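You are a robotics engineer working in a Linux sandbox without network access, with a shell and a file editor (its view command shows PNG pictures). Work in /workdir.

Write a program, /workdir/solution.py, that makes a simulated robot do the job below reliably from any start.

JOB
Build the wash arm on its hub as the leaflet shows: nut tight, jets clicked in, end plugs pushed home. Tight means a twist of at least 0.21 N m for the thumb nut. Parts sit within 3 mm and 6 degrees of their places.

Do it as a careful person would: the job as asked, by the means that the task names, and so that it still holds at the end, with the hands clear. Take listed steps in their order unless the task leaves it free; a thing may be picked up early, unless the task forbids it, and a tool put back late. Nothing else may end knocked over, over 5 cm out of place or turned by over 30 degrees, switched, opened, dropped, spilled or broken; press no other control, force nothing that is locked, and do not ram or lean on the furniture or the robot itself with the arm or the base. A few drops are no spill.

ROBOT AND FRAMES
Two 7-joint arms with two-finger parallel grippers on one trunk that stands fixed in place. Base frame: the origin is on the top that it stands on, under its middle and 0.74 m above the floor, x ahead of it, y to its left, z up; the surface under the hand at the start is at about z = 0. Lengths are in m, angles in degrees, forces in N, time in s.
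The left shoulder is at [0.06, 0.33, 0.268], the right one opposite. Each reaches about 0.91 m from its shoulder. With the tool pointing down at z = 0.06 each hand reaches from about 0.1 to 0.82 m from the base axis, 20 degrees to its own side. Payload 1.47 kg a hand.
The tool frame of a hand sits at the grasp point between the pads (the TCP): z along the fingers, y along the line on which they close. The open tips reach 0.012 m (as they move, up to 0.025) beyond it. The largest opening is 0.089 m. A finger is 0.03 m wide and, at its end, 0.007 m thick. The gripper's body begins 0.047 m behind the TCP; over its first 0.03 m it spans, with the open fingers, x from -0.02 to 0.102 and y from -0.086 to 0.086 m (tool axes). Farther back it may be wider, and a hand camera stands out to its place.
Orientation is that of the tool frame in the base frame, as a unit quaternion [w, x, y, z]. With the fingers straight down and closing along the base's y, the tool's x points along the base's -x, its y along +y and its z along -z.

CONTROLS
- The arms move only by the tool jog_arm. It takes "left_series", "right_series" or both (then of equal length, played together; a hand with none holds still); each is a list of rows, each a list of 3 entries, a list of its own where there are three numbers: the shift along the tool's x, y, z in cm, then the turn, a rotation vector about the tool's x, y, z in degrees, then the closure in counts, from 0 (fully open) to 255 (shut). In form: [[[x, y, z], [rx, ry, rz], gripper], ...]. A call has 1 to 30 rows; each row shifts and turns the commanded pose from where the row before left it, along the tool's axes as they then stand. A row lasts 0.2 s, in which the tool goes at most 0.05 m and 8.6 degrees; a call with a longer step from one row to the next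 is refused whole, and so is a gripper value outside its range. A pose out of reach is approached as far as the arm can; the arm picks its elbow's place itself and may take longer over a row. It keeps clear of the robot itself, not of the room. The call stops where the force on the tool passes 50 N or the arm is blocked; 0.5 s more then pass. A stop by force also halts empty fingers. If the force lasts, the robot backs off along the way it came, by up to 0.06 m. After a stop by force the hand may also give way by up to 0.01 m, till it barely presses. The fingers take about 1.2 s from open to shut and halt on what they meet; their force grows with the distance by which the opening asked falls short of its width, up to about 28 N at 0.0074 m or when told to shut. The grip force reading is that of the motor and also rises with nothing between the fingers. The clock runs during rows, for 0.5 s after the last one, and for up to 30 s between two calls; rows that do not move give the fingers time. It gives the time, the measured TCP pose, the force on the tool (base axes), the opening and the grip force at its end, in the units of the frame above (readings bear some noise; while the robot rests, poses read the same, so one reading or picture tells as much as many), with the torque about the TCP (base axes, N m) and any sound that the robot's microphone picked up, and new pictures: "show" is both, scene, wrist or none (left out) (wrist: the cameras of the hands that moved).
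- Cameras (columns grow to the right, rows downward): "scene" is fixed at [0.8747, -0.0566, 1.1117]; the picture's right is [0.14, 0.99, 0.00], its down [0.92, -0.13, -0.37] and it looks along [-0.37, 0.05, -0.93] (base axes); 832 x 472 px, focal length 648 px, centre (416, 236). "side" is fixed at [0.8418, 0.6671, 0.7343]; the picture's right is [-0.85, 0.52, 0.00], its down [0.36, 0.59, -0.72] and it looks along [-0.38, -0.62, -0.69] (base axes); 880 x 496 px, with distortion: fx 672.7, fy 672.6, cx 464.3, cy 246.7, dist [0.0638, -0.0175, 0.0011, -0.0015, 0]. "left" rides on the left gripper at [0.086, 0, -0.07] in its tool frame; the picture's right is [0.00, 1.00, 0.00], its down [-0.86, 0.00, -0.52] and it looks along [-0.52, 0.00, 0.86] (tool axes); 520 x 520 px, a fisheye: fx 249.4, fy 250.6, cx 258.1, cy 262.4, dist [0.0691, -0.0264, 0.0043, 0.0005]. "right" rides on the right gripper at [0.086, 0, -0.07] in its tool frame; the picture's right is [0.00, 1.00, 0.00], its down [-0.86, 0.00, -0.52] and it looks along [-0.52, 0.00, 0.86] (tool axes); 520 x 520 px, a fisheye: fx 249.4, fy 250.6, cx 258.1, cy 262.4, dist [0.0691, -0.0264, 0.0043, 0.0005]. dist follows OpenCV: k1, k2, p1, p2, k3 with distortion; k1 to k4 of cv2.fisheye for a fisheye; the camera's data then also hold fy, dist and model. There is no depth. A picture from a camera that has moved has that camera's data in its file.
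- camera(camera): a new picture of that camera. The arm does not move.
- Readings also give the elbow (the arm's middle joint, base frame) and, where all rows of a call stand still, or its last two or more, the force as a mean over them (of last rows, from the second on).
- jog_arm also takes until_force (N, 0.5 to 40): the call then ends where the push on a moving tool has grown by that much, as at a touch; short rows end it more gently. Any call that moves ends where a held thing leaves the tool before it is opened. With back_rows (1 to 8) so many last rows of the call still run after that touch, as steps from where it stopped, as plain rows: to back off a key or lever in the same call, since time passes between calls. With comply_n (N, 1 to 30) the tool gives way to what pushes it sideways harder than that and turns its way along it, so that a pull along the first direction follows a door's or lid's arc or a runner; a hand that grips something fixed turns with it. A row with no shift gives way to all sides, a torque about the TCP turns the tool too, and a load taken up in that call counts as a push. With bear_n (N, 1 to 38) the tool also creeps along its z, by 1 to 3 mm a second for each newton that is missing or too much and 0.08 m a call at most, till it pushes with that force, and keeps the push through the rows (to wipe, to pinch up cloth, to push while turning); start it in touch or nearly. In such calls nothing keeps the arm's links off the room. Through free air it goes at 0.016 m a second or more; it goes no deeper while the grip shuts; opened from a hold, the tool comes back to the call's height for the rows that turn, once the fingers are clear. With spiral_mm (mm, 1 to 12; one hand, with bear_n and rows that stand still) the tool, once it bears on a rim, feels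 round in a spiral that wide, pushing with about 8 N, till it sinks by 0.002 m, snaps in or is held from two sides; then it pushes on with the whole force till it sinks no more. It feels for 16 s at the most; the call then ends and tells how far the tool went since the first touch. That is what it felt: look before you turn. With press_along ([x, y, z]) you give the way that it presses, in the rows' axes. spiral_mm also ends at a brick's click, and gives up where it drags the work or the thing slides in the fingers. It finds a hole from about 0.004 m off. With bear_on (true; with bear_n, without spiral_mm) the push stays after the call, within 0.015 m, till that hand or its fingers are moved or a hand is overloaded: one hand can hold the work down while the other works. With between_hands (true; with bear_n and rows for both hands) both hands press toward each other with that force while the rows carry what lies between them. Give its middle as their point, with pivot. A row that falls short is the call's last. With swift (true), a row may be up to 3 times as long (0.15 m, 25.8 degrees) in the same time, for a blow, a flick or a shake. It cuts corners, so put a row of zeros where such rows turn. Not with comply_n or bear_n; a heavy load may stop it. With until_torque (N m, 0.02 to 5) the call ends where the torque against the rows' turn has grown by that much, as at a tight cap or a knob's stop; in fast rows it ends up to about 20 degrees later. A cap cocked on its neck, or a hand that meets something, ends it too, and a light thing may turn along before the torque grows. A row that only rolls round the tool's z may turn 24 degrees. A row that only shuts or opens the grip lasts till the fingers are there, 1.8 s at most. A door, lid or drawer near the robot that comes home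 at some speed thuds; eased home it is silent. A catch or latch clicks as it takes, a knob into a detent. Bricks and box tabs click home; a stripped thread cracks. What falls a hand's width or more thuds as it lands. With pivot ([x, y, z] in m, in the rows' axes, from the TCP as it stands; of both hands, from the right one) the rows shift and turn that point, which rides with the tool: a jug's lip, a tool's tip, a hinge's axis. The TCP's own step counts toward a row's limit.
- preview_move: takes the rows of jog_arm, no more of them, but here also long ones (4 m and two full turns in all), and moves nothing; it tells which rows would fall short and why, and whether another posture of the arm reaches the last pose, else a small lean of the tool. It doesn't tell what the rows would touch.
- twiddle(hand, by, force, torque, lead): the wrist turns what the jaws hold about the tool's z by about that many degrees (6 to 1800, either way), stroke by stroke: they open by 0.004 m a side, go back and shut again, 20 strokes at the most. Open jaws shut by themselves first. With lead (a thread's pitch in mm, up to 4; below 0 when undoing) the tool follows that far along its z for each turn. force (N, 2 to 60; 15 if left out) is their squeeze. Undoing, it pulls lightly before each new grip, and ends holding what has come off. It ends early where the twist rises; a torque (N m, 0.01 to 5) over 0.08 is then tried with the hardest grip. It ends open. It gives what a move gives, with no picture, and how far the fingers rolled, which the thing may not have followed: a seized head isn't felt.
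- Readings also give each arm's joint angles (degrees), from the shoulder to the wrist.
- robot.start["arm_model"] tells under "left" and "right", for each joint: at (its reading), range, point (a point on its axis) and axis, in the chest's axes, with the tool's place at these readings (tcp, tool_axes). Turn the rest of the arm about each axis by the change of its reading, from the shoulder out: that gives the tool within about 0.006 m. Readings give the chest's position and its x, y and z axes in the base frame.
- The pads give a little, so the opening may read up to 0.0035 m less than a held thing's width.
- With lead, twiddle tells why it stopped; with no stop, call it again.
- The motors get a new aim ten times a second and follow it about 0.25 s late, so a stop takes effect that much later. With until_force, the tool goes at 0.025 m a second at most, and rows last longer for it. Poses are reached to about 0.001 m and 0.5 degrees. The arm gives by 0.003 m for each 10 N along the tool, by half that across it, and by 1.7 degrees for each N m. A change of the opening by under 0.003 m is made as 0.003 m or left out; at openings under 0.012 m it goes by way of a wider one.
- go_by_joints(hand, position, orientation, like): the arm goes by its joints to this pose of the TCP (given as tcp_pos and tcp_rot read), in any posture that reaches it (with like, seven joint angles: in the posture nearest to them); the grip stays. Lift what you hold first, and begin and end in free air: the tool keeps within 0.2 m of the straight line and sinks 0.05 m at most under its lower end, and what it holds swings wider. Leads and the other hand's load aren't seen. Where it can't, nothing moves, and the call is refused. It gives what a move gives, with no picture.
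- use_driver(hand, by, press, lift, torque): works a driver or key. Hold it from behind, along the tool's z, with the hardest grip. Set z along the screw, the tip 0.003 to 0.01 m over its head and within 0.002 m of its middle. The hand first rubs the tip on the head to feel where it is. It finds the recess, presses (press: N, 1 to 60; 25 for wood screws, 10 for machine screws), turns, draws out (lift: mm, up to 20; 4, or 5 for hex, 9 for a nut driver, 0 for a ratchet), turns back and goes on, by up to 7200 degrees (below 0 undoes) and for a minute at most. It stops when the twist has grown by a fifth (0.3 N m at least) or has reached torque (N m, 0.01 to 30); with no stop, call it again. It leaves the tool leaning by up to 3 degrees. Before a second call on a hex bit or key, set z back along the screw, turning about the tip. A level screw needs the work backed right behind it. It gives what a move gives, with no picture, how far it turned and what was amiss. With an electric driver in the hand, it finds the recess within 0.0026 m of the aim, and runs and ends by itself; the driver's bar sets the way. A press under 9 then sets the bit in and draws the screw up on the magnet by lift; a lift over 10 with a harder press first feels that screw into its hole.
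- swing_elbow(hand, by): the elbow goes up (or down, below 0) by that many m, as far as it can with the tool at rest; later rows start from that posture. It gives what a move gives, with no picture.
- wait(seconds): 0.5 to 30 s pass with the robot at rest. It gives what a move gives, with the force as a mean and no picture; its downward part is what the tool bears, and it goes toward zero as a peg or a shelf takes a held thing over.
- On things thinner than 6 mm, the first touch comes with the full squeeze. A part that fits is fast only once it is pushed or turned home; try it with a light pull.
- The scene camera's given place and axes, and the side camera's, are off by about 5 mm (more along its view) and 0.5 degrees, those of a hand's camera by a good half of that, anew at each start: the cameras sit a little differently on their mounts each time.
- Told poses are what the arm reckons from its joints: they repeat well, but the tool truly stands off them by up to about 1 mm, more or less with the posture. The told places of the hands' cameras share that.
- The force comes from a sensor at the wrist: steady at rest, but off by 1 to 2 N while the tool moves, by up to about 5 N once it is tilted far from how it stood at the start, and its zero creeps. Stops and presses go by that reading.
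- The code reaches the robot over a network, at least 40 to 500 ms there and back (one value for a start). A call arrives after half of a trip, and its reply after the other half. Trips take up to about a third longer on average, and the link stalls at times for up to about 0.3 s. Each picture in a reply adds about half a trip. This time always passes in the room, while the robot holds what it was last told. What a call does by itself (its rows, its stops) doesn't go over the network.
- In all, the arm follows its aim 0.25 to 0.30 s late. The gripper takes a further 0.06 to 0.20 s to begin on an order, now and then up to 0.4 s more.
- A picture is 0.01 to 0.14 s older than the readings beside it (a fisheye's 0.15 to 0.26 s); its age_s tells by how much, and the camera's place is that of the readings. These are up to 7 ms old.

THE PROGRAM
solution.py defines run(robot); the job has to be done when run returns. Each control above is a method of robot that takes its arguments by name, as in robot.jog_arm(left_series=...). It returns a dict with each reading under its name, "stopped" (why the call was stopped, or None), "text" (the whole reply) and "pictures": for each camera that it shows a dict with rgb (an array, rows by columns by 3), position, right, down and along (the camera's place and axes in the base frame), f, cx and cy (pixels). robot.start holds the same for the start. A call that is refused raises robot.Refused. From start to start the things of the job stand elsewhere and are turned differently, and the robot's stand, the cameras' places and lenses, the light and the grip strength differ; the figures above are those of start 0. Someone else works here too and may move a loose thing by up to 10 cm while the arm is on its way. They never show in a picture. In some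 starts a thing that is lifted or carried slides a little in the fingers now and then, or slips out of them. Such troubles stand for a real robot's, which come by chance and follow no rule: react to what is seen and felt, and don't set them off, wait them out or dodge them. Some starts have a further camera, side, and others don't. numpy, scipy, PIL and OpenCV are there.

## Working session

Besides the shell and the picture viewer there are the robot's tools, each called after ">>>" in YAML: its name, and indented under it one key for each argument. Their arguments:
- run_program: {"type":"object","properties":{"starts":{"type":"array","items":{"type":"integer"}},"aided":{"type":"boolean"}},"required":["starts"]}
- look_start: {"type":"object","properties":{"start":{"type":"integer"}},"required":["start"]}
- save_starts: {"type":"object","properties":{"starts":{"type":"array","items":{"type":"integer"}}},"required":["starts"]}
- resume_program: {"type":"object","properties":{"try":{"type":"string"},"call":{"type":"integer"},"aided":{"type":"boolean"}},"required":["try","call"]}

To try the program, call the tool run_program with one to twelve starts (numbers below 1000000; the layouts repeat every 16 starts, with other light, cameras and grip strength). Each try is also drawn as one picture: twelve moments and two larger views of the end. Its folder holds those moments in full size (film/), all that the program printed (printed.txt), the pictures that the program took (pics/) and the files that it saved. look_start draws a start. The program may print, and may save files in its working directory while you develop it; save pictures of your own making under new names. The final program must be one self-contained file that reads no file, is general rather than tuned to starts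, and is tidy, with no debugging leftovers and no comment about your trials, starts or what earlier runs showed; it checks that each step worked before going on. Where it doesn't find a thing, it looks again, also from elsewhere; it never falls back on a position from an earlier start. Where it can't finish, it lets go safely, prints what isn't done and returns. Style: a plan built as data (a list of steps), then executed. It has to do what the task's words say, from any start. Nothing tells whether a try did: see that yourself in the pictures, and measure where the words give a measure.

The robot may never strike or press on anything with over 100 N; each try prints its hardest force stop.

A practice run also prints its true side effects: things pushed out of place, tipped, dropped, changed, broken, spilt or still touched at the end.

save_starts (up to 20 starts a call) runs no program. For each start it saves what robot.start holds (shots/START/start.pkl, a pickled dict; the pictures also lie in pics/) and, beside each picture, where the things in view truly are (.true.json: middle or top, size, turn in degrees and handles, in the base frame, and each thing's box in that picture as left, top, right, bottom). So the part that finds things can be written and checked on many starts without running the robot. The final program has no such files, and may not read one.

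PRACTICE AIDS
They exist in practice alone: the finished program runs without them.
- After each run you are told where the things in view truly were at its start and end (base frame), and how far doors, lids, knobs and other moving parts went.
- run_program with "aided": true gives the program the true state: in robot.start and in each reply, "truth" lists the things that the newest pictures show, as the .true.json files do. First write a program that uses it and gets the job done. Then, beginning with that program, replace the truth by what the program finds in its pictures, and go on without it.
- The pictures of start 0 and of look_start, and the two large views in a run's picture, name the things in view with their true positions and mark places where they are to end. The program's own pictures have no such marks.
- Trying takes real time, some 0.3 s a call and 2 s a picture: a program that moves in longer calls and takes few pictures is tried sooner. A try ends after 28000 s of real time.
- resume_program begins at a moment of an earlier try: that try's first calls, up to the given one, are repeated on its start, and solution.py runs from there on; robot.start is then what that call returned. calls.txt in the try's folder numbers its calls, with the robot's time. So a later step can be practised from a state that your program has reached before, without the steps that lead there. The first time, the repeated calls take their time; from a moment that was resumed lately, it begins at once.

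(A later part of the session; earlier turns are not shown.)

```bash
cd /workdir; cat src/40_finding.py src/50_kinematics.py src/60_hand.py
```

```text
# ---------------------------------------------------------------- finding things

VIVID = ("spacer", "board", "rest") + JETS
FIXED = 1e-5
LEVEL_SLACK = [5 * MM, 5 * MM, FIXED, FIXED, FIXED, 0.05]
WIDE_REACHES = (12, 8, 5, 3, 2, 1.5)


class Chart:
    """What a view shows round a point, laid out on the level plane through that point."""

    def __init__(self, view, kind, centre, half_size, cell):
        self.view, self.eye, self.cell = view, view.eye, cell
        count = int(half_size / cell)
        self.corner = centre - count * cell * (X + Y)
        rows, columns = np.indices((2 * count + 1,) * 2)[..., None] * cell
        pixels = view.project(self.corner + columns * X + rows * Y)
        self.usable = sample(view.usable, pixels)
        tones = sample(view.tones(kind), pixels)
        tones[..., :3] += 1.5 * (tones[..., :3] - tones[..., :3].mean(-1, keepdims=True))
        down, right = np.gradient(tones, axis=(0, 1))
        moments = np.dstack([(right ** 2 - down ** 2).sum(-1), 2 * (right * down).sum(-1)])
        direction = cv2.GaussianBlur(moments / (length(moments)[..., None] + (0.022 if kind in SMALL_PARTS else 0.008) ** 2), (0, 0), 0.8)
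        likeness = sample(view.likeness(kind), pixels) - 0.5
        self.layers = (np.dstack([direction, likeness]) * self.usable[..., None]).astype(np.float32)

    def cells(self, points):
        rays = points - self.eye
        on_plane = self.eye + rays * (self.corner[2] - self.eye[2]) / rays[..., 2:]
        return (on_plane - self.corner)[..., :2] / self.cell

    def template(self, thing):
        """Weights for the layers that favour the thing's edges and colour, and their first cell."""
        hulls = [self.cells(hull) for hull in thing.hulls()]
        first = np.floor(np.vstack(hulls).min(0)) - 5
        body = np.zeros(np.ceil(np.vstack(hulls).max(0) + 6 - first).astype(int)[::-1], np.float32)
        for hull in hulls:
            cv2.fillConvexPoly(body, cv2.convexHull(np.round(16 * (hull - first)).astype(np.int32)), 1, shift=4)
        halo = cv2.dilate(body, np.ones((7, 7))) - body
        body = cv2.blur(body, (3, 3)) ** 2 * body
        points, tangents = thing.edges(self.eye)
        cells = self.cells(points)
        right, down = unit(self.cells(points + 0.1 * MM * tangents) - cells).T
        direction = np.zeros(body.shape + (2,))
        np.add.at(direction, tuple(np.round(cells - first).astype(int).T[::-1]),
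                  np.c_[down ** 2 - right ** 2, -2 * right * down] / len(cells))
        colour = (body / body.sum() - halo / halo.sum()) * (1.2 if thing.kind in VIVID else 0.4)
        return np.dstack([direction / 2, colour]).astype(np.float32), first

    def match(self, thing, offsets):
        """How well the thing suits the picture when it is shifted by each of the offsets."""
        weights, first = self.template(thing)
        rows, columns = weights.shape[:2]
        padded = cv2.copyMakeBorder(self.layers, rows // 2, rows // 2, columns // 2, columns // 2, cv2.BORDER_CONSTANT)
        scores = cv2.matchTemplate(padded, weights, cv2.TM_CCORR)
        places = first + (columns // 2, rows // 2) + self.cells(thing.place + offsets) - self.cells(thing.place)
        return sample(scores, places[None])[0]


def grid(half_size, step):
    line = np.arange(-int(half_size / step), int(half_size / step) + 1) * step
    return np.array([(x, y, 0) for x in line for y in line])


def ground(points, supports, inset=0.0):
    """The height of the table, or of what lies flat on it, under each point."""
    height = np.zeros(np.shape(points)[:-1])
    for support in supports:
        within = support.distance(points * (1, 1, 0) + (support.place[2] + 5 * MM) * Z) < -inset
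        height = np.maximum(height, within * TOPS[support.kind])
    return height


def settled(thing, offsets, supports):
    """The level offsets, each with the rise or fall that brings the thing to rest there."""
    if thing.kind not in SMALL_PARTS:
        return offsets
    points = apply(thing.pose, thing.shape.points[::3]) + offsets[:, None]
    floor = ground(points, supports, inset=2.5 * MM)
    rise = (floor - points[..., 2]).max(1)
    if thing.shape is JET and tilt(thing.pose) < 1:
        rise -= JET_STEM * (floor.min(1) == TOPS["board"])
    return offsets + rise[:, None] * Z


def fit(thing, views, slack, blockers=(), reaches=(4, 3, 2, 1.5), focus=None):
    """The thing moved, within slack, until its edges lie on those in the views, above all near the focus."""
    start, images = thing.pose, [view.tones(thing.kind) for view in views]
    for reach in reaches:
        slopes, offsets, weights, shares = [], [], [], []
        for view, image in zip(views, images):
            points, tangents = thing.edges(view.eye)
            shown = view.sees(points)
            for blocker in blockers:
                shown &= ~blocker.hides(points + 2 * MM * unit(view.eye - points), view.eye)
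            if shown.sum() < 5:
                continue
            points, tangents = points[shown], tangents[shown]
            pixels, normals, share = view.normals(points, tangents)
            if focus is not None:
                share = share / (1 + (length(points - focus) / 0.04) ** 2)
            offset, clearness = seek_edges(image, pixels, normals, reach)
            pull = np.stack([((view.project(points + 1e-5 * axis) - pixels) * normals).sum(-1) / 1e-5 for axis in (X, Y, Z)], -1)
            slopes.append(np.c_[pull, np.cross(points - thing.place, pull)])
            offsets.append(offset)
            weights.append(clearness * share)
            shares.append(share)
        if not slopes:
            return Thing(thing.kind, start, 0.0, thing.shape)
        slopes, offsets, weights, shares = map(np.concatenate, (slopes, offsets, weights, shares))
        twist = solve_twist(slopes, offsets, weights, twist_between(start, thing.pose), slack, reach / 1.5)
        thing = thing.at(nudged(thing.pose, twist))
    thing.score = weights @ np.exp(-(offsets - slopes @ twist) ** 2) / shares.sum()
    return thing


def attitudes(kind):
    """The ways in which a thing of this kind may be turned where it lies."""
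    def round_about(first, step, period=360):
        return [turn(Z, yaw) @ first for yaw in np.arange(0, period, step)]

    if kind == "plug":
        return ([pose for angle in (60, 90, 120) for pose in round_about(turn(Y, angle), 15)]
                + round_about(turn(X, 90), 15) + round_about(turn(Y, 180), 15, 180))
    if kind in SMALL_PARTS:
        tilts = {"ring": (15, 35, 60, 85), "spacer": (15, 35, 60, 85), "nut": (18, 42, 65, 90, 120, 150)}.get(kind, (65, 90))
        upright = [np.eye(4)] if kind in ("ring", "spacer") else [np.eye(4), turn(Y, 180)]
        return upright + [pose for angle in tilts for pose in round_about(turn(Y, angle), 20 if 40 < angle < 140 else 36)]
    if kind == "leaflet":
        return round_about(turn(Z, -45) @ turn(Y, 60), 3, 90)
    return [np.eye(4)] if kind == "hub" else round_about(turn(Z, -90), 3, 180)


def charts_of(kind, near, spread, views):
    """Charts for those of the views that show the square round a point from above."""
    radius = SHAPES[kind].radius
    views = [view for view in views if view.sees(near + grid(spread, spread)).any() and unit(view.eye - near)[2] > 0.4]
    pixel = min((length(view.eye - near) / view.focal[0] for view in views), default=0)
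    cell = max(0.7 * MM if kind in SMALL_PARTS else radius / 60, 0.9 * pixel)
    return [Chart(view, kind, near, spread + 1.3 * radius + 0.01, cell) for view in views]


def rated(guess, charts, slack, blockers=()):
    """The guess fitted to the charts' views, with a score for its edges and its colour."""
    found = fit(guess, [chart.view for chart in charts], slack, blockers)
    found.score += sum(chart.match(found, np.zeros((1, 3)))[0] / len(charts) for chart in charts)
    return found


def search(kind, near, spread, views, supports=()):
    """The best match for a thing of this kind within a square round a point."""
    charts = charts_of(kind, near, spread, views)
    if not charts:
        return Thing(kind, flat(near))
    offsets = grid(spread, 1.5 * charts[0].cell)
    guesses = []
    for attitude in attitudes(kind):
        guess = Thing(kind, frame(attitude, near))
        shifts = settled(guess, offsets, supports)
        scores = np.mean([chart.match(guess, shifts) for chart in charts], axis=0)
        guesses.append(Thing(kind, moved(guess.pose, shifts[scores.argmax()]), scores.max()))
    guesses.sort(key=lambda guess: -guess.score)
    if kind not in SMALL_PARTS:
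        return rated(guesses[0], charts, LEVEL_SLACK)
    fits = [rated(guess, charts, [3 * MM, 3 * MM, 0.6 * MM] + [0.2] * 3, supports) for guess in guesses[:6]]
    for found in fits:
        found.score -= 0.15 * ramp(abs(settled(found, np.zeros((1, 3)), supports)[0, 2]), 1.5 * MM, 5 * MM)
    return best(fits)


def best(things):
    return max(things, key=lambda thing: thing.score)


def spots(kind, centre, half_size, views, count, taken):
    """The likeliest places for a small part in a square of the table, where no other thing is."""
    offsets = grid(half_size, 4 * MM)
    side = round(len(offsets) ** 0.5)
    heat, seen = 0, 0.7
    for view in views:
        chart = Chart(view, kind, centre, half_size + 0.03, 2 * MM)
        below = Thing(kind, flat(level(view.eye) + centre * Z))
        scores = chart.match(below, offsets + centre - below.place).reshape(side, side)
        weight = view.sees(centre + offsets) * unit(view.eye - centre - offsets)[:, 2] ** 2
        heat, seen = heat + weight * cv2.dilate(scores, np.ones((3, 3))).ravel(), seen + weight
    heat = heat / seen
    for thing in taken:
        heat[thing.distance(centre + offsets + 6 * MM * Z) < 8 * MM] = -np.inf
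    places = []
    for _ in range(count):
        places.append(centre + offsets[heat.argmax()])
        heat[length(centre + offsets - places[-1]) < 1.2 * SHAPES[kind].radius] = -np.inf
    return places


def find_parts(counts, centre, half_size, views, known):
    """The small parts in a square of the table, beside what is known: as many as counted, if they show."""
    supports = [thing for thing in known if thing.kind in TOPS]
    parts = []
    for kind in filter(counts.get, SMALL_PARTS):
        taken = [thing for thing in known + parts if thing.kind not in ("board", "rest")]
        candidates = []
        for spot in spots(kind, level(centre) + 16 * MM * Z, half_size, views, counts[kind] + (2 if kind in VIVID else 8), taken):
            steepest = sorted((view for view in views if view.sees(spot)), key=lambda view: -unit(view.eye - spot)[2])
            candidates.append(search(kind, spot, 0.012, steepest[:3], supports))
        for found in sorted(filter(is_sure, candidates), key=lambda found: -found.score):
            if sum(part.kind == kind for part in parts) < counts[kind] and clearance([found], taken + parts) > -3 * MM:
                parts.append(found)
    return parts


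LEAST_SCORE = {"ring": 1.1, "spacer": 1.25, "nut": 0.85, "plug": 0.8, "red jet": 1.35, "blue jet": 1.35,
               "hub": 0.6, "arm": 0.8, "board": 1.3, "rest": 1.3, "tray": 1.0, "leaflet": 0.55}


def is_sure(thing):
    return thing.score > LEAST_SCORE[thing.kind]


# ---------------------------------------------------------------- an arm's joints

class Linkage:
    """The kinematics of one arm. Postures are arrays of seven joint angles in radians."""

    def __init__(self, start, side):
        model = start["arm_model"][side]
        chest = frame(np.transpose(start["chest axes"]), start["chest position"])
        self.rest = np.radians(model["at"])
        self.points = apply(chest, model["point"])
        self.axes = unit(np.array(model["axis"]) @ chest[:3, :3].T)
        self.tool = chest @ frame(Rotation.from_matrix(np.transpose(model["tool_axes"])).as_matrix(), model["tcp"])
        self.lower, self.upper = np.radians(np.add(model["range"], (8, -8))).T
        self.lower[3] = np.radians(40)
        self.shoulder = self.points[0]

    def forward(self, postures):
        """For each posture the tool's pose, and a point and an axis of each joint."""
        carried = np.tile(np.eye(4), (len(postures), 1, 1))
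        points, axes = [], []
        for angle, point, axis in zip((postures - self.rest).T, self.points, self.axes):
            points.append(carried[:, :3, :3] @ point + origin(carried))
            axes.append(carried[:, :3, :3] @ axis)
            joint = np.tile(np.eye(4), (len(postures), 1, 1))
            joint[:, :3, :3] = Rotation.from_rotvec(angle[:, None] * axis).as_matrix()
            joint[:, :3, 3] = point - joint[:, :3, :3] @ point
            carried = carried @ joint
        return carried @ self.tool, np.stack(points, 1), np.stack(axes, 1)

    def solve(self, pose, postures, ease=0.0, rounds=6):
        """Each posture led to the pose, easing back to its third joint's angle; and which of them got there."""
        relaxed = postures * np.eye(7)[2]
        for remaining in reversed(range(rounds)):
            tools, points, axes = self.forward(postures)
            spin = Rotation.from_matrix(pose[:3, :3] @ tools[:, :3, :3].transpose(0, 2, 1)).as_rotvec()
            error = np.c_[origin(pose) - origin(tools), 0.2 * spin]
            slopes = np.concatenate([np.cross(axes, origin(tools)[:, None] - points), 0.2 * axes], -1)
            drift = ease * (remaining > 5) * (relaxed - postures) * (0, 0, 1, 0, 0.05, 0, 0.03)
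            wanted = error - np.einsum("nji,nj->ni", slopes, drift)
            gram = slopes.transpose(0, 2, 1) @ slopes + 1e-4 * np.eye(6)
            step = drift + (slopes @ np.linalg.solve(gram, wanted[..., None]))[..., 0]
            step /= np.maximum(1, np.abs(step).max(1, keepdims=True) / 0.5)
            postures = np.clip(postures + step, self.lower, self.upper)
        return postures, length(error) < 0.5 * MM

    def postures(self, pose):
        """The distinct postures that reach a pose."""
        if length(apply(pose, -0.247 * Z) - self.shoulder) > 0.72:
            return np.zeros((0, 7))
        swing = heading(apply(pose, -0.247 * Z) - self.shoulder) * self.axes[0, 2]
        wrists = ((0, 70), (0, -50), (90, 80), (-90, 80), (90, -60), (-90, -60))
        seeds = [(swing + swivel, 10, -swivel, 80, *wrist, spin)
                 for swivel, wrist, spin in product((0, 30, 55), wrists, (-110, 0, 110))]
        postures, reached = self.solve(pose, np.radians(seeds), ease=0.3, rounds=28)
        postures = postures[reached]
        return postures[np.unique(np.round(4 * postures), axis=0, return_index=True)[1]]

    def strain(self, postures):
        """Grows as the elbow swivels and as joints near the ends of their travel."""
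        travel = (2 * postures - self.lower - self.upper) / (self.upper - self.lower)
        return (travel ** 4).sum(-1) + 0.3 * np.abs(postures[..., 2])

    def balls(self, postures):
        """Centres of balls of LINK_RADIUS that hold the links from the upper arm to the wrist."""
        _, points, axes = self.forward(postures)
        shoulder, _, bend, elbow, wrist, _, flange = points.transpose(1, 0, 2)
        forearm = wrist + 0.7 * axes[:, 4] * ((elbow - wrist) * axes[:, 4]).sum(-1, keepdims=True)
        balls = [*np.linspace(shoulder, bend, 6)[3:], elbow, *np.linspace(forearm, wrist, 5), flange]
        balls += [points[:, joint] + side * bulge * axes[:, joint] for joint, bulge in ((3, 0.06), (5, 0.035)) for side in (-1, 1)]
        return np.stack(balls, 1)

    def shoulder_balls(self, postures):
        """The same for the bulge on the inner side of the shoulder."""
        _, _, axes = self.forward(postures)
        return np.stack([self.shoulder + 0.072 * self.axes[0, 2] * axes[:, 1] + rise * axes[:, 2] for rise in (0, 0.04, 0.08)], 1)


LINK_RADIUS = 0.06


def downward(place, yaw, pitch=0.0):
    """A tool pose with the fingers down and the camera toward yaw; pitch lifts the camera's side."""
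    return flat(place, yaw) @ turn(X, 180) @ turn(Y, pitch)


# ---------------------------------------------------------------- moving a hand

STIFFNESS = 2200.0
FIRMEST_PUSH = 41.0


class Setback(Exception):
    """Something did not go as planned; looking again and trying anew may mend it."""


class Hand:
    """One arm with its gripper and camera. Both hands share the newest readings.

    aim: the commanded pose; load: the part held, in the tool frame; route: the route that it is on.
    """

    def __init__(self, robot, readings, side):
        self.robot, self.readings, self.side = robot, readings, side
        self.linkage = Linkage(robot.start, side)
        self.mount = NOMINAL_MOUNT
        self.closure = 0
        self.picture = self.load = self.route = self.taking_route = None
        self.aim = self.pose

    @property
    def pose(self):
        quaternion = np.roll(self.readings[self.side + "_tcp_rot"], -1)
        return frame(Rotation.from_quat(quaternion).as_matrix(), self.readings[self.side + "_tcp_pos"])

    @property
    def posture(self):
        return np.radians(self.readings[self.side + "_joint angles"])

    @property
    def force(self):
        return np.array(self.readings[self.side + "_force"])

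    @property
    def opening(self):
        return self.readings[self.side + "_grip_width"]

    def call(self, control, end=None, may_stop=False, **arguments):
        try:
            reply = getattr(self.robot, control)(**arguments)
        except self.robot.Refused as refusal:
            raise Setback(str(refusal)) from refusal
        self.readings.update(reply)
        self.aim = self.pose if reply["stopped"] or end is None else end
        if self.load and self.opening < 5 * MM:
            kind, self.load = self.load.kind, None
            raise Setback(f"the {kind} slipped out of the fingers")
        if reply["stopped"] and not may_stop:
            raise Setback(reply["stopped"])
        return reply

    def series(self, poses):
        """The argument of jog_arm that leads this hand through the poses."""
        steps = [inverse(start) @ end for start, end in zip([self.aim] + poses, poses)]
        turns = [Rotation.from_matrix(step[:3, :3]).as_rotvec(degrees=True) for step in steps]
        return {self.side + "_series": [[(100 * origin(step)).tolist(), rotation.tolist(), self.closure]
                                        for step, rotation in zip(steps, turns)]}

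    def jog(self, poses, **options):
        if len(poses) > 30:
            self.jog(poses[:-30])
        return self.call("jog_arm", poses[-1], **self.series(poses[-30:]), **options)

    def move(self, target, step=0.025, **options):
        return self.jog(between(self.aim, target, step, 8), **options)

    def trim(self):
        """In free air, brings the record of the commanded pose to within the arm's play of the true one."""
        play = np.repeat([0.55 * MM, 0.005], 3)
        self.aim = nudged(self.pose, np.clip(twist_between(self.pose, self.aim), -play, play))

    def snapped(self, places):
        """The nearest places that the tool can take: it moves by whole millimetres."""
        return origin(self.pose) + np.round((places - origin(self.pose)) / MM) * MM

    def feel(self, target, force):
        """Moves gently toward the target until a push of that force, and gives how far it stays short."""
        self.move(target, max(4 * MM, apart(self.aim, target)[0] / 28), until_force=force, may_stop=True)
        return apart(self.pose, target)[0]

    def steady_force(self):
        self.jog([self.aim] * 2)
        return self.force

    def open_to(self, opening):
        self.load = None
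        closure = int(np.clip(round(255 * (1 - opening / FULL_OPENING)), 0, 255))
        if closure != self.closure:
            self.closure = closure
            self.jog([self.aim])

    def go_by_joints(self, posture):
        pose = self.linkage.forward(posture[None])[0][0]
        self.call("go_by_joints", pose, hand=self.side, position=origin(pose).tolist(), like=np.degrees(posture).tolist(),
                  orientation=np.roll(Rotation.from_matrix(pose[:3, :3]).as_quat(), 1).tolist())

    def look(self, target):
        """Moves to the target and gives the view from there, without the gripper and its load."""
        self.picture = self.jog(between(self.aim, target, 0.025, 8) + [target] * 2, show="wrist")["pictures"][self.side]
        self.trim()
        view = View(self.picture)
        axes = Rotation.from_matrix(view.pose[:3, :3] @ NOMINAL_MOUNT[:3, :3].T).as_matrix()
        tool = frame(axes, origin(self.pose))
        view.pose = tool @ self.mount
        view.mask(hull for thing in gripper(tool, self.opening)[:1] + carried(tool, self.load) for hull in thing.hulls())
        return view


def carried(tool, load):
    return [load.at(tool @ load.pose)] if load else []


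def step_together(hands, targets):
    """Moves one hand or both by one short step."""
    series = {name: rows for hand, target in zip(hands, targets) for name, rows in hand.series([target]).items()}
    reply = hands[0].call("jog_arm", may_stop=True, **series)
    for hand, target in zip(hands, targets):
        hand.aim = hand.pose if reply["stopped"] else target
    return reply


def press(hands, directions, unloaded, stroke):
    """Raises the hands' pushes evenly until a snap or the firmest push, and eases off again.

    The hands give way sideways. unloaded holds their force readings in free air, and stroke is the
    most that they may travel between them. Gives whether a snap was heard, and their travel.
    """
    directions, starts = np.array(directions), np.array([origin(hand.pose) for hand in hands])
    snapped, firm, travel = False, 0, 0.0
    for _ in range(60):
        forces = np.array([hand.force for hand in hands]) - unloaded
        push = -np.sum(forces * directions) / len(hands)
        firm += push > FIRMEST_PUSH - 2
        if snapped or firm == 2 or travel > stroke:
            break
        errors = min(push + 7, FIRMEST_PUSH) * directions + forces
        steps = unit(errors) * np.minimum(length(errors) / STIFFNESS, 3.5 * MM)[:, None]
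        snapped = "snap" in step_together(hands, [moved(hand.aim, step) for hand, step in zip(hands, steps)])["text"]
        travel = np.sum(([origin(hand.pose) for hand in hands] - starts) * directions)
    step_together(hands, [hand.pose for hand in hands])
    if not snapped and not firm:
        raise Setback("the push met no firm stop")
    return snapped, travel
```

```bash
cd /workdir; cat src/70_bench.py src/75_planning.py
```

```text
# ---------------------------------------------------------------- what is where

@dataclass(eq=False)
class Seat:
    """A part's place in the hub's frame, whose x axis runs along the wash arm.

    The part goes in against the z axis of the pose. Counted back from there, it is clear of
    everything at `free`, meets the close fit at `mouth`, and rests at `loose` until forced home.
    """
    name: str
    kind: str
    pose: np.ndarray
    free: float
    mouth: float
    loose: float = 0.0


RING = Seat("bearing ring", "ring", shift(z=0.0345), 0.063, 0.042)
ARM = Seat("wash arm", "arm", shift(z=0.055), 0.054, 0.033)
SPACER = Seat("brass spacer", "spacer", shift(z=0.076), 0.021, 0.021)
NUT = Seat("thumb nut", "nut", shift(z=0.0885), 0.013, 0.013, 0.0075)
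SIDES = {"first": 1, "second": -1}
JET_SEATS = [Seat(f"{hole} jet on the {side} side", kind, shift(SIDES[side] * radius, 0, 0.069), 0.008, 0.008, 0.001)
             for hole, kind, radius in (("inner", "blue jet", 0.048), ("middle", "blue jet", 0.089), ("outer", "red jet", 0.130))
             for side in SIDES]
PLUG_SEATS = [Seat(f"{side} end plug", "plug", shift(sign * 0.164, 0, 0.055) @ turn(Y, sign * 90), 0.027, 0.027, 0.002)
              for side, sign in SIDES.items()]
SEATS = [RING, ARM, SPACER, NUT] + JET_SEATS + PLUG_SEATS

PARKED = np.radians([25, -20, 0, 75, -90, 88, 0])
TABLE = Thing("table", np.eye(4))


class Bench:
    """What the robot knows: the hub, the things that lie about, and how far from home each fitted part is."""

    def __init__(self, robot):
        readings = dict(robot.start)
        self.robot = robot
        self.hands = [Hand(robot, readings, side) for side in ("left", "right")]
        self.hub = None
        self.things = []
        self.short = {}
        self.last_seen = {}
        self.failed_routes = []
        self.surveys = 0

    def other(self, hand):
        return self.hands[hand is self.hands[0]]

    def known(self, *kinds):
        return [thing for thing in self.things if thing.kind in kinds]

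    def missing(self):
        """How many parts of each kind are neither fitted nor known to lie somewhere."""
        wanted = Counter(seat.kind for seat in SEATS if seat not in self.short)
        return wanted - Counter(thing.kind for thing in self.things)

    def seated(self, seat):
        return Thing(seat.kind, self.hub.pose @ seat.pose @ shift(z=self.short.get(seat, seat.loose)))

    def assembly(self, without=None):
        return [self.hub] + [self.seated(seat) for seat in self.short if seat is not without] if self.hub else []

    def supports(self):
        return self.known(*TOPS) + [self.hub]

    def surroundings(self, without=None):
        return [Thing(thing.kind, thing.pose, shape=KEEP_OUT.get(thing.kind)) for thing in self.things if thing is not without]

    def obstacles(self, without=None):
        """All that a hand must keep off, without the given part or seat."""
        return [TABLE] + self.surroundings(without) + self.assembly(without)

    def robot_parts(self, other, posture):
        """The feet of both arms, and the other hand's arm in the given posture."""
        feet = [level(arm.linkage.shoulder) + height * Z for arm in self.hands for height in (0.05, 0.12, 0.19, 0.26)]
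        links = [Thing("link", flat(centre)) for centre in [*feet, *other.linkage.balls(posture[None])[0]]]
        return links + gripper(other.linkage.forward(posture[None])[0][0], other.opening)

    def swung(self, degrees):
        """The bench as it would be with the wash arm turned on its hub."""
        bench = copy(self)
        bench.hub = self.hub.at(self.hub.pose @ turn(Z, degrees))
        return bench


# ---------------------------------------------------------------- planning grips and ways

LEAST_GAP = 0.8 * MM
BODY_GAP = 8 * MM
CARRY_HEIGHT = 0.115

# The band along a part's axis that the pads may take and half its thickness across (mm), and the
# angles between the fingers and that axis with which the part can be seated.
GRIPS = {
    "ring": (-4.5, 4.5, 11, (0,)),
    "spacer": (-4, 4, 11, (0,)),
    "nut": (-2.5, 8.5, 11, (0, 30, 60, 90)),
    "arm": (-8, 16, 11, (0,)),
    "plug": (7, 21, 10.5, (90, -90, 60, -60)),
    **dict.fromkeys(JETS, (-3, 6, 8, (0, 90, 84))),
}
ANY_LEAN = (0, 90, -90, 30, -30, 60, -60, 120, -120, 150, -150, 180)


@dataclass(eq=False)
class Route:
    """How a hand gets to a tool pose: by its joints to a lookout, then to a hover pose, then straight in."""
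    tool: np.ndarray
    back: np.ndarray
    width: float
    opening: float
    load: Thing
    cost: float
    hand: Hand = None
    lookout: np.ndarray = None
    posture: np.ndarray = None
    end_posture: np.ndarray = None

    @property
    def hover(self):
        return moved(self.tool, self.back)

    def resembles(self, other):
        return other is not None and self.hand is other.hand and all(apart(self.hover, other.hover) < (0.025, 17))


def cheapest(routes):
    return min(filter(None, routes), key=lambda route: route.cost, default=None)


def rise_needed(tool, opening, load):
    """How far a hand must rise to travel over the things on the table."""
    return CARRY_HEIGHT - min(thing.points()[:, 2].min() for thing in gripper(tool, opening) + carried(tool, load))


def free_way(obstacles, tool, back, width, load=None):
    """The straight way in to a tool pose, with the fingers as wide as there is room for; else None."""
    def gap(share, opening):
        return clearance(gripper(moved(tool, share * back), opening)[:1], obstacles, 4 * MM)

    if tool[2, 2] > 0.05 or gap(0, width) < LEAST_GAP or clearance(gripper(tool, width)[1:], obstacles, 0.01) < BODY_GAP:
        return None
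    ways = []
    for play in (7 * MM, 4 * MM, 2 * MM) if width else (0,):
        opening = width + 2 * play
        room = min(gap(share, opening) for share in (0.1, 0.4, 1)) if gap(0, opening) > LEAST_GAP else 0
        if room > LEAST_GAP:
            ways.append(Route(tool, back, width, opening, load, 0.3 * (4 - min(room, play or room) / MM)))
        if room > 3 * MM:
            break
    return cheapest(ways)


def link_gap(balls, obstacles):
    return np.min([obstacle.distance(balls).min(-1) for obstacle in obstacles], axis=0) - LINK_RADIUS


def follow(bench, way, obstacles, roll):
    """The way with the best lookout and postures for its hand, which also has to roll at its end; else None."""
    hand, linkage = way.hand, way.hand.linkage

    def trails_along(trails, start, end, jump=0.5):
        for pose in between(start, end, 0.05, 25):
            if len(trails):
                postures, reached = linkage.solve(pose, trails[:, -1])
                reached &= np.abs(postures - trails[:, -1])[:, :6].max(1) < jump
                trails = np.concatenate([trails, postures[:, None]], 1)[reached]
        return trails

    rolled = way.tool @ turn(Z, roll)
    trails = linkage.postures(rolled)[:, None]
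    trails = trails_along(trails_along(trails, rolled, way.tool, 0.2), way.tool, way.hover)
    rise = max(0.05, rise_needed(way.hover, way.opening, way.load))
    routes = []
    for side, inward in ((1, 1), (-1, 1), (0, 0)):
        lookout = moved(way.hover, 0.05 * level(side * way.tool[:3, 1] - inward * way.tool[:3, 0]) + rise * Z)
        whole = trails_along(trails, way.hover, lookout)
        if not len(whole) or clearance(gripper(lookout, way.opening) + carried(lookout, way.load), obstacles) < 0.015:
            continue
        postures = whole.reshape(-1, 7)
        gaps = link_gap(linkage.balls(postures), obstacles)
        rubbing = ramp(link_gap(linkage.shoulder_balls(postures), [TABLE] + bench.known("leaflet")), 0.005, -0.05)
        costs = np.where(gaps < 0.005, np.inf, linkage.strain(postures) + ramp(gaps, 0.03, 0) + 4 * rubbing)
        costs = costs.reshape(len(whole), -1).max(1) + 0.25 * np.abs(whole[:, -1] - hand.posture).max(1) + (side == 0)
        if costs.min() < np.inf:
            trail = whole[costs.argmin()]
            routes.append(replace(way, cost=way.cost + costs.min(), lookout=lookout, posture=trail[-1], end_posture=trail[0]))
    return cheapest(routes)


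def reach(bench, hand, ways, beside=None, roll=0.0):
    """The best route for a hand along one of the ways; it keeps to the route that it is on, if it can."""
    other = bench.other(hand)
    robot_parts = bench.robot_parts(other, beside.end_posture if beside else other.posture if other.route else PARKED)
    obstacles = bench.obstacles() + robot_parts
    ways = [replace(way, hand=hand) for way in ways if way and clearance(gripper(way.tool, way.opening), robot_parts) > 0.02]
    for way in ways:
        way.cost += sum(way.resembles(failed) for failed in bench.failed_routes) - 2 * way.resembles(hand.route)
    route = None
    for way in sorted(ways, key=lambda way: way.cost):
        if not route or way.cost < route.cost:
            route = cheapest([route, follow(bench, way, obstacles, roll)])
    return route


def alike(kind, pose, step=20):
    """The poses in which a part of this kind looks the same."""
    return [pose @ turn(Z, spin) for spin in range(0, 360, 180 if kind in ("plug", "arm") else step)]


def tidied(part):
    """The part's pose without the small errors of a fit; for a round part with its y axis level."""
    pose = part.pose @ turn(X, 180) if part.kind in ("ring", "spacer") and tilt(part.pose) > 90 else part.pose
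    if part.kind == "arm":
        return pose
    lean = wrap(tilt(pose), 90)
    square = flat(part.place, heading(pose[:3, 2]) * (6 < tilt(pose) < 174)) @ turn(Y, tilt(pose) - lean * (abs(lean) <= 6))
    spin = heading((inverse(square) @ pose)[:3, 0]) * (part.kind == "plug")
    return square @ turn(Z, spin - wrap(spin, 90) * (abs(wrap(spin, 90)) < 6))


def holds(kind, leans):
    """Poses of the finger tips in a part's own frame, the surest grips first."""
    low, high, thickness, _ = GRIPS[kind]
    band = np.linspace(low - high, high - low, 9) / 2
    for lean in leans:
        sine, cosine = np.sin(np.radians(lean)), np.cos(np.radians(lean))
        deepest = (band[-1] - 1.4) * abs(cosine) + (thickness - 1.4) * abs(sine)
        options = []
        for aside, bite in product((0, -5, 5, -9, 9, -11.3), deepest * np.array((1, 0.6, 0.3) if lean else (1,))):
            cover = ramp(np.minimum(15 - np.abs(aside + band * sine), bite + band * cosine), -1, 3).mean()
            tips = downward((low + high) / 2 * MM * Z, 0, lean) @ shift(-aside * MM, 0, bite * MM)
            options += [(cover + 0.01 * (bite - abs(aside)), tips)] * int(cover > 0.6)
        yield from (tips for _, tips in sorted(options, key=lambda option: -option[0]))


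def grip_way(obstacles, part, tips):
    """The way to take a part between the fingers, with their tips at the given pose."""
    across = apply(inverse(tips), part.points())[:, 1]
    width = np.ptp(across)
    tool = tips @ shift(0, across.min() + width / 2, -tip_reach(width))
    return free_way(obstacles, tool, -0.035 * tool[:3, 2], width)


def square_grips(bench, part, tip_poses, quarter=0):
    """For each way of holding the part squarely, the free ways to take it so."""
    obstacles, part = bench.obstacles(part), part.at(tidied(part))
    for tips in tip_poses:
        poses = [pose for pose in alike(part.kind, part.pose @ turn(Z, quarter)) if abs(pose[2, 1]) < 0.6]
        ways = filter(None, (grip_way(obstacles, part, pose @ tips) for pose in poses))
        yield [replace(way, cost=way.cost + 4 * abs(way.tool[2, 1])) for way in ways]


def rough_grips(bench, part):
    """The free ways to pinch a part from above, however it lies: good enough to move it clear."""
    obstacles, part = bench.obstacles(part), part.at(tidied(part))
    depth = max(part.place[2] - 6 * MM, ground(part.place, bench.supports()) + 1.5 * MM)
    for aside in (0, 6, -6, 10, -10, 13, -13):
        tips = [downward(level(part.place) + depth * Z, yaw) @ shift(aside * MM) for yaw in range(0, 360, 15)]
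        ways = filter(None, (grip_way(obstacles, part, pose) for pose in tips))
        yield [replace(way, cost=way.cost + way.width / 0.01) for way in ways]


def plan_transfer(bench, part, grips, onward):
    """The route to take a part in the first of the grips for which onward(hand, load) finds a route too."""
    for ways in filter(None, grips):
        routes = []
        for hand in bench.hands:
            route = reach(bench, hand, ways)
            further = route and onward(hand, part.at(inverse(route.tool) @ tidied(part)))
            routes.append(further and replace(route, cost=route.cost + further.cost))
        if any(routes):
            return cheapest(routes)
    return None


def seat_poses(bench, seat):
    """The poses in which a part may rest in its seat; the wash arm may point anywhere."""
    return alike("hub" if seat is ARM else seat.kind, bench.seated(seat).pose, 15 if seat.kind in JETS else 20)


def plan_seating(bench, hand, load, seat, short=0.0):
    """The route that brings a held part to its seat, or to so far short of it."""
    obstacles, ways = bench.obstacles(), []
    for pose in seat_poses(bench, seat):
        tool = pose @ shift(z=short) @ inverse(load.pose)
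        if clearance([load.at(pose)], [thing for thing in bench.surroundings() if thing.kind in KEEP_OUT]) > 5 * MM:
            ways.append(free_way(obstacles, tool, (seat.free - seat.loose - short + 0.012) * pose[:3, 2], load_width(load), load))
    route = reach(bench, hand, ways)
    if route and seat in PLUG_SEATS and not plan_end_push(bench, bench.other(hand), opposite(seat), route):
        return None
    return route


def load_width(load):
    return np.ptp(load.points()[:, 1])


def opposite(seat):
    return PLUG_SEATS[seat is PLUG_SEATS[0]]


def seating_holds(kind):
    """The holds that leave a part free to go into its seat."""
    low, _, _, leans = GRIPS[kind]
    corners = [FINGER_HALF_WIDTH * X, -FINGER_HALF_WIDTH * X]
    return [tips for tips in holds(kind, leans) if apply(tips, corners)[:, 2].min() > (low - 8 * (kind == "nut")) * MM]


def plan_taking(bench, part):
    """The route to take a part in a hold that suits its seat, wherever that is."""
    ways = [way for ways in square_grips(bench, part, seating_holds(part.kind)) for way in ways]
    return cheapest(reach(bench, hand, ways[:12]) for hand in bench.hands)


def plan_fetch(bench, part, seat):
    """The route to take a part so that the same hand can seat it."""
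    return plan_transfer(bench, part, square_grips(bench, part, seating_holds(part.kind)),
                         lambda hand, load: plan_seating(bench, hand, load, seat))


def free_spots(bench, near):
    """The roomiest places on the table between the large things, the nearer the better."""
    outline = np.vstack([thing.points() for thing in bench.known("board", "rest", "tray") + [bench.hub]])
    hull = cv2.convexHull(outline[:, :2].astype(np.float32))
    places = np.array([place for place in level(near) + grid(0.3, 0.02) if cv2.pointPolygonTest(hull, place[:2], True) > 0.04])
    things = bench.things + bench.assembly()
    room = np.min([thing.distance(places + height * Z) for thing in things for height in (0.005, 0.055)], axis=0)
    merit = np.minimum(room, 0.07) - 0.1 * length(places - level(near))
    for _ in range(3):
        spot = places[merit.argmax()]
        merit[length(places - spot) < 0.08] = -np.inf
        yield spot


def plan_laying(bench, hand, load, before):
    """The route to lay a held part on a free spot, more handily than it lay before."""
    obstacles = bench.obstacles()
    for lean, spot in product(handier_tilts(before, load), free_spots(bench, before.place)):
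        spin = heading(load.pose[1, :3]) - 90
        ways = []
        for yaw, half in product(range(0, 360, 30), (0, 180) if lean % 180 else (0,)):
            part = load.at(flat(spot, yaw) @ turn(Y, lean) @ turn(Z, half - spin))
            part = part.at(moved(part.pose, -part.points()[:, 2].min() * Z))
            tool = part.pose @ inverse(load.pose)
            if clearance([part], obstacles[1:]) > 0.01:
                ways.append(free_way(obstacles, moved(tool, MM * Z), 0.03 * Z, load_width(load), load))
        route = reach(bench, hand, ways)
        if route:
            return route
    return None


def handier_tilts(part, load):
    """The tilts at which to lay a part down so that it is easier to seat, the best first."""
    if part.kind == "plug":
        return (180,) if abs(load.pose[1, 0]) > 0.7 else (90,)
    return (90,) if part.kind in JETS else (0, 90) if tilt(tidied(part)) > 110 else (0,)


def plan_regrip(bench, part):
    """The route to take a part so that it can be laid down more handily."""
    quarters = (0, 90) if part.kind == "plug" else (0,)
    grips = (ways for quarter in quarters for ways in square_grips(bench, part, holds(part.kind, ANY_LEAN), quarter))
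    return plan_transfer(bench, part, grips, lambda hand, load: plan_laying(bench, hand, load, part))


def plan_setting_aside(bench, hand, load, near):
    """The route to set a held part on a free spot just as it is held, with the fingers down."""
    drop = max(load.points()[:, 2].max(), tip_reach(load_width(load)) + MM) + MM
    obstacles = bench.obstacles()
    for spot in free_spots(bench, near):
        tools = [downward(spot + drop * Z, yaw) for yaw in range(0, 360, 30)]
        route = reach(bench, hand, [free_way(obstacles, tool, 0.03 * Z, load_width(load), load) for tool in tools
                                    if clearance(carried(tool, load), obstacles[1:]) > 5 * MM])
        if route:
            return route
    return None


def plan_from_above(bench, tips, width, without=None, roll=0.0):
    """The route for either hand to a place for its finger tips, with the fingers down."""
    tools = [downward(tips + tip_reach(width) * Z, heading(bench.hub.pose[:3, 0]) + yaw) for yaw in range(0, 360, 180 if roll else 30)]
    ways = [free_way(bench.obstacles(without), tool, (0.06 if roll else 0.025) * Z, width) for tool in tools]
    return cheapest(reach(bench, hand, ways, roll=roll) for hand in bench.hands)


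def plan_swing(bench, degrees):
    """The route to take the wash arm by its boss and turn it, if nothing is in its way."""
    sweep = [bench.swung(angle).seated(seat) for angle in np.linspace(0, degrees, 24)[1:] for seat in [ARM] + PLUG_SEATS
             if seat in bench.short]
    if clearance(sweep, bench.known("leaflet") + [thing for thing in bench.surroundings() if thing.kind == "tray"]) < 5 * MM:
        return None
    return plan_from_above(bench, bench.seated(ARM).place - 6 * MM * Z, 0.042, ARM, -degrees)


def plan_end_push(bench, hand, seat, beside=None):
    """The route to set the shut fingers against one end of the wash arm, or against the plug in it."""
    pose = bench.seated(seat).pose
    outward = pose[:3, 2]
    face = apply(pose, 20.5 * MM * Z) if seat in bench.short else bench.seated(ARM).place + 0.17 * outward
    obstacles, ways = bench.obstacles(), []
    for side, slant in product((1, -1), (0, 20, 40, 60)):
        corner = downward(face + 2 * MM * outward - 8 * MM * (slant == 0) * Z, heading(-side * outward), -side * slant)
        way = free_way(obstacles, corner @ shift(-side * FINGER_HALF_WIDTH, 0, -tip_reach(0)), 0.025 * outward, 0)
        ways.append(way and replace(way, cost=slant / 40))
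    return reach(bench, hand, ways, beside)


def plan_both_pushes(bench):
    """The route for one hand against the first plug, such that the other hand gets to the second."""
    routes = [plan_end_push(bench, hand, PLUG_SEATS[0]) for hand in bench.hands]
    pairs = [(route, plan_end_push(bench, bench.other(route.hand), PLUG_SEATS[1], route)) for route in routes if route]
    return cheapest(replace(route, cost=route.cost + other.cost) for route, other in pairs if other)


def plan_joint_path(bench, hand, goal):
    """Postures that lead a hand to the goal posture clear of everything, leaning back where it has to."""
    obstacles = bench.obstacles() + bench.robot_parts(bench.other(hand), bench.other(hand).posture)

    def gap(posture):
        tool = hand.linkage.forward(posture[None])[0][0]
        return min(clearance(gripper(tool, hand.opening) + carried(tool, hand.load), obstacles, 0.015),
                   link_gap(hand.linkage.balls(posture[None]), obstacles)[0] + 0.005)

    def spaced(first, last, degrees):
        return np.linspace(first, last, int(np.degrees(np.abs((last - first) * (1, 1, 1, 1, 0.6, 0.6, 0.3)).max()) / degrees) + 2)[1:]

    start = hand.posture
    needed = min(gap(start), gap(goal)) - 4 * MM
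    lifts = [np.radians(degrees) * np.array([0, -1, 0, -0.5, 0, 1.5, 0]) for degrees in (6, 12, 24)]
    detours = [[]] + [vias for lift in lifts for vias in ([(start + goal) / 2 + lift], [start + lift, goal + lift])] + [[PARKED]]
    for vias in detours + [[start + lifts[1], PARKED, goal + lifts[1]]]:
        corners = [start, *(np.clip(via, hand.linkage.lower, hand.linkage.upper) for via in vias), goal]
        legs = list(zip(corners, corners[1:]))
        if all(gap(posture) > needed for leg in legs for posture in spaced(*leg, 2.5)):
            return [posture for leg in legs for posture in spaced(*leg, 70)]
    raise Setback(f"the {hand.side} hand has no free way")
```

```bash
cd /workdir; cat src/80_looking.py
```

```text
# ---------------------------------------------------------------- getting about

def leave(hand):
    """Draws a hand back along its route and lifts it to travelling height."""
    route, hand.route = hand.route, None
    poses = []
    if route:
        remaining = (origin(route.hover) - origin(hand.aim)) @ unit(route.back)
        poses += between(hand.aim, moved(hand.aim, remaining * unit(route.back)), 0.012, 8) * int(remaining > MM)
    last = ([hand.aim] + poses)[-1]
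    rise = rise_needed(last, hand.opening, hand.load)
    poses += between(last, moved(last, rise * Z), 0.025, 8) * int(rise > 3 * MM)
    if poses:
        hand.jog(poses)


def go(bench, hand, posture):
    leave(hand)
    if np.abs(posture - hand.posture).max() > 0.1:
        for waypoint in plan_joint_path(bench, hand, posture):
            hand.go_by_joints(waypoint)


def park(bench):
    for hand in bench.hands:
        go(bench, hand, PARKED)


def start_on(bench, route):
    """Brings a hand to the lookout of a route; the other hand makes way unless it is at work."""
    hand, other = route.hand, bench.other(route.hand)
    if not other.route:
        go(bench, other, PARKED)
    leave(hand)
    if not hand.load:
        hand.open_to(route.opening)
    go(bench, hand, route.posture)
    hand.route = route
    return hand


def approach(bench, plan, refresh):
    """Brings a hand to the hover pose of a planned route, looking and planning anew on the way."""
    def planned():
        route = plan()
        if not route:
            raise Setback("no hand can get there")
        return route

    route = planned()
    for _ in range(4):
        hand, views = start_on(bench, route), []
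        for stage in ("lookout", "hover"):
            views.append(hand.look(getattr(route, stage)))
            refresh(hand, views)
            route = planned()
            if not route.resembles(hand.route):
                break
            hand.route = route
        else:
            if not hand.load:
                hand.open_to(route.opening)
            hand.move(route.hover)
            if any(apart(hand.pose, route.hover) > (3 * MM, 2)):
                raise Setback("the arm fell short of its pose")
            return hand
        leave(hand)
    raise Setback("things do not stay where they were seen")


# ---------------------------------------------------------------- keeping track of things

# The height of each large thing's origin, and the middles of the strips of the table where it may stand.
LARGE_THINGS = {"leaflet": (0.136, (0.2,)), "tray": (0, (0.25,)), "board": (0, (0.35, 0.6)), "rest": (0, (0.35, 0.6)),
                "hub": (0, (0.35, 0.6)), "arm": (0.025, (0.35, 0.6))}
GOOD_FIT, LEAST_FIT = 0.5, 0.3


def look_round(hand):
    """Views from high over the table, with the camera on three sides; they also calibrate its mount."""
    yaw = -22 * np.sign(hand.linkage.shoulder[1])
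    place = level(hand.linkage.shoulder) + 0.38 * toward(yaw) + 0.38 * Z
    hand.open_to(FULL_OPENING)
    views, pictures = [], []
    for roll in (-60, 0, 60):
        postures = hand.linkage.postures(downward(place, yaw + roll))
        hand.go_by_joints(postures[hand.linkage.strain(postures).argmin()])
        views.append(hand.look(hand.aim))
        pictures.append(hand.picture)
    mount = calibrate_mount(pictures)[0]
    for view in views:
        view.pose = view.pose @ inverse(hand.mount) @ mount
    hand.mount = mount
    hand.go_by_joints(PARKED)
    return views


def get_ready(bench):
    for hand in sorted(bench.hands, key=lambda hand: hand.pose[1, 3] * hand.linkage.shoulder[1]):
        if hand.pose[2, 3] < 0.34:
            hand.move(moved(hand.aim, (0.34 - hand.pose[2, 3]) * Z))
        look_round(hand)


def find_large_things(bench):
    """Finds the large things with one camera after another, beginning with another one each time."""
    def fixed_view(camera):
        return [View(bench.hands[0].call("camera", bench.hands[0].aim, camera=camera)["pictures"][camera])]

    park(bench)
    sources = [(fixed_view, "scene")] + [(look_round, hand) for hand in reversed(bench.hands)]
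    sources += [(fixed_view, "side")] * ("side" in bench.robot.start["pictures"])
    first = bench.surveys % 3 == 2
    kinds = [kind for kind in LARGE_THINGS if kind != "arm" or ARM not in bench.short]
    found = {kind: Thing(kind, np.eye(4)) for kind in kinds}
    for take_views, source in sources[first:] + sources[:first]:
        views = take_views(source)
        for kind in kinds:
            if not is_sure(found[kind]):
                height, strips = LARGE_THINGS[kind]
                tiles = product(strips, np.arange(-0.875, 0.7, 0.25), [height])
                found[kind] = best([found[kind]] + [search(kind, np.array(tile), 0.13, views) for tile in tiles])
        if all(map(is_sure, found.values())):
            break
    unseen = [kind for kind in kinds if not is_sure(found[kind]) and kind in ("hub", "arm", "board")]
    if unseen:
        raise Setback("no camera shows the " + " or the ".join(unseen))
    hub = found.pop("hub")
    bench.hub = hub.at(frame(bench.hub.pose if bench.hub else np.eye(4), hub.place))
    bench.things = list(found.values())


def views_of(bench, place, height=0.11):
    """Two views of a place on the table from a hand over it; none if it is out of reach."""
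    tools = [downward(level(place) - 0.03 * toward(yaw) + height * Z, yaw) for yaw in range(0, 360, 45)]
    ways = [free_way(bench.obstacles(), tool, 0.03 * Z, FULL_OPENING - 14 * MM) for tool in tools]
    route = cheapest(reach(bench, hand, ways) for hand in bench.hands)
    if not route:
        return []
    hand = start_on(bench, route)
    views = [hand.look(route.lookout), hand.look(route.hover)]
    leave(hand)
    return views


def add_parts(bench, counts, centre, half_size, views):
    for view in views:
        view.mask(hull for part in bench.assembly()[1:] for hull in part.hulls())
    if views:
        bench.things += find_parts(counts, centre, half_size, views, bench.things + [bench.hub])


def refit_board(bench, views):
    board = bench.known("board")[0]
    found = fit(board, views, LEVEL_SLACK, reaches=WIDE_REACHES)
    if found.score > GOOD_FIT:
        board.pose = found.pose


def survey(bench):
    """Finds anew all that lies on the table."""
    find_large_things(bench)
    bench.surveys += 1
    if bench.missing():
        board = bench.known("board")[0]
        views = [view for x in (-0.06, 0.06) for view in views_of(bench, apply(board.pose, x * X))]
        board.pose = search("board", board.place, 0.1, views).pose
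        refit_board(bench, views)
        add_parts(bench, bench.missing(), board.place, 0.24, views)


def seek(bench, kind):
    """Looks for a part farther and farther from where one was last seen."""
    board = bench.known("board")[0]
    near = bench.last_seen.get(kind, board.place)
    across = sorted((board.place[1], bench.hub.place[1]))
    places = [np.array((x, y, 0)) for x in (0.3, 0.45, 0.6) for y in np.arange(across[0] - 0.3, across[1] + 0.3, 0.18)]
    for place in [near] + sorted(places, key=lambda place: length(place - near)):
        add_parts(bench, bench.missing(), place, 0.15, views_of(bench, place, 0.13))
        if bench.known(kind):
            return bench.known(kind)
    raise Setback(f"no {kind} is to be seen")


def sight_part(bench, part, views):
    """Updates where a loose part lies, also if it has been moved some way."""
    if part.kind == "arm":
        guesses = [part, search("arm", part.place, 0.11, views)]
        found = best(fit(guess, views, [5 * MM, 5 * MM, MM] + [0.05] * 3, reaches=WIDE_REACHES) for guess in guesses)
        others = [found] * int(found.score > LEAST_FIT)
    else:
        found = search(part.kind, part.place, 0.012, views, bench.supports())
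        known = [thing for thing in bench.things if thing is not part] + bench.assembly()
        others = [found] if is_sure(found) else find_parts({part.kind: 1}, part.place, 0.13, views, known)
    if not others:
        raise Setback(f"the {part.kind} is not where it was")
    part.pose = others[0].pose
    bench.last_seen[part.kind] = part.place


def sight_hub(bench, views):
    """Updates the hub's place, and the turn of the wash arm on it."""
    believed = bench.seated(ARM) if ARM in bench.short else bench.hub
    blockers = bench.assembly(ARM)[1:]
    found = fit(believed, views, LEVEL_SLACK, blockers, WIDE_REACHES)
    if found.score < GOOD_FIT or len(views) == 1:
        found = best([found, fit(search(believed.kind, believed.place, 0.11, views), views, LEVEL_SLACK, blockers, WIDE_REACHES[1:])])
    if found.score < LEAST_FIT:
        raise Setback("the hub is not where it was")
    place_hub(bench, found)


def place_hub(bench, found):
    yaw = heading(bench.hub.pose[:3, 0])
    swing = wrap(heading(found.pose[:3, 0]) - yaw, 180) * (found.kind == "arm")
    bench.hub = bench.hub.at(flat(level(found.place), yaw + swing))


def sight_seat(bench, seat, view):
    """Sharpens the hub's place by the edges near the mouth of a seat."""
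    host = bench.hub if seat in SEATS[:4] else bench.seated(ARM)
    mouth = apply(bench.hub.pose @ seat.pose, (seat.mouth + SHAPES[seat.kind].points[:, 2].min()) * Z)
    blockers = [part for part in bench.assembly()[1:] if part.kind != host.kind]
    place_hub(bench, fit(host, [view], LEVEL_SLACK, blockers, focus=mouth))


def sight_load(hand):
    """Updates how the held part sits in the fingers, where it may have slid."""
    view, load = View(hand.picture, hand.mount), hand.load
    fingers = gripper(np.eye(4), hand.opening)[:1]
    slack = [2 * MM, FIXED, 0.1 * MM, FIXED, 0.02, 0.03 if load.kind == "arm" else FIXED]
    fits = []
    for aside, down, lean in product((0, -3, 3), (0, 3, 6), (0, -10, 10)):
        fits.append(fit(load.at(turned(moved(load.pose, np.array([aside, 0, down]) * MM), Y, lean)), [view], slack, fingers))
        fits[-1].score -= apart(fits[-1].pose, load.pose) @ (15, 0.006)
    hand.load = best(fits)


def sits_in(bench, seat, views):
    part = bench.seated(seat)
    found = rated(part, charts_of(part.kind, part.place, 5 * MM, views), [MM, MM, 0.3 * MM] + [0.01] * 3, bench.assembly(seat))
    return found.score > 0.7 * LEAST_SCORE[part.kind] and apart(found.pose, part.pose)[0] < 3.5 * MM


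def confirm(bench, seat, views):
    """Makes sure that a part sits in its seat, with a second look if the first leaves a doubt."""
    if not sits_in(bench, seat, views):
        views = views_of(bench, bench.seated(seat).place, 0.13)
        sight_hub(bench, views)
        if not any(sits_in(bench, seat, [view]) for view in views):
            bench.last_seen[seat.kind] = bench.seated(seat).place
            del bench.short[seat]
            raise Setback(f"the {seat.name} does not sit in its place")
```

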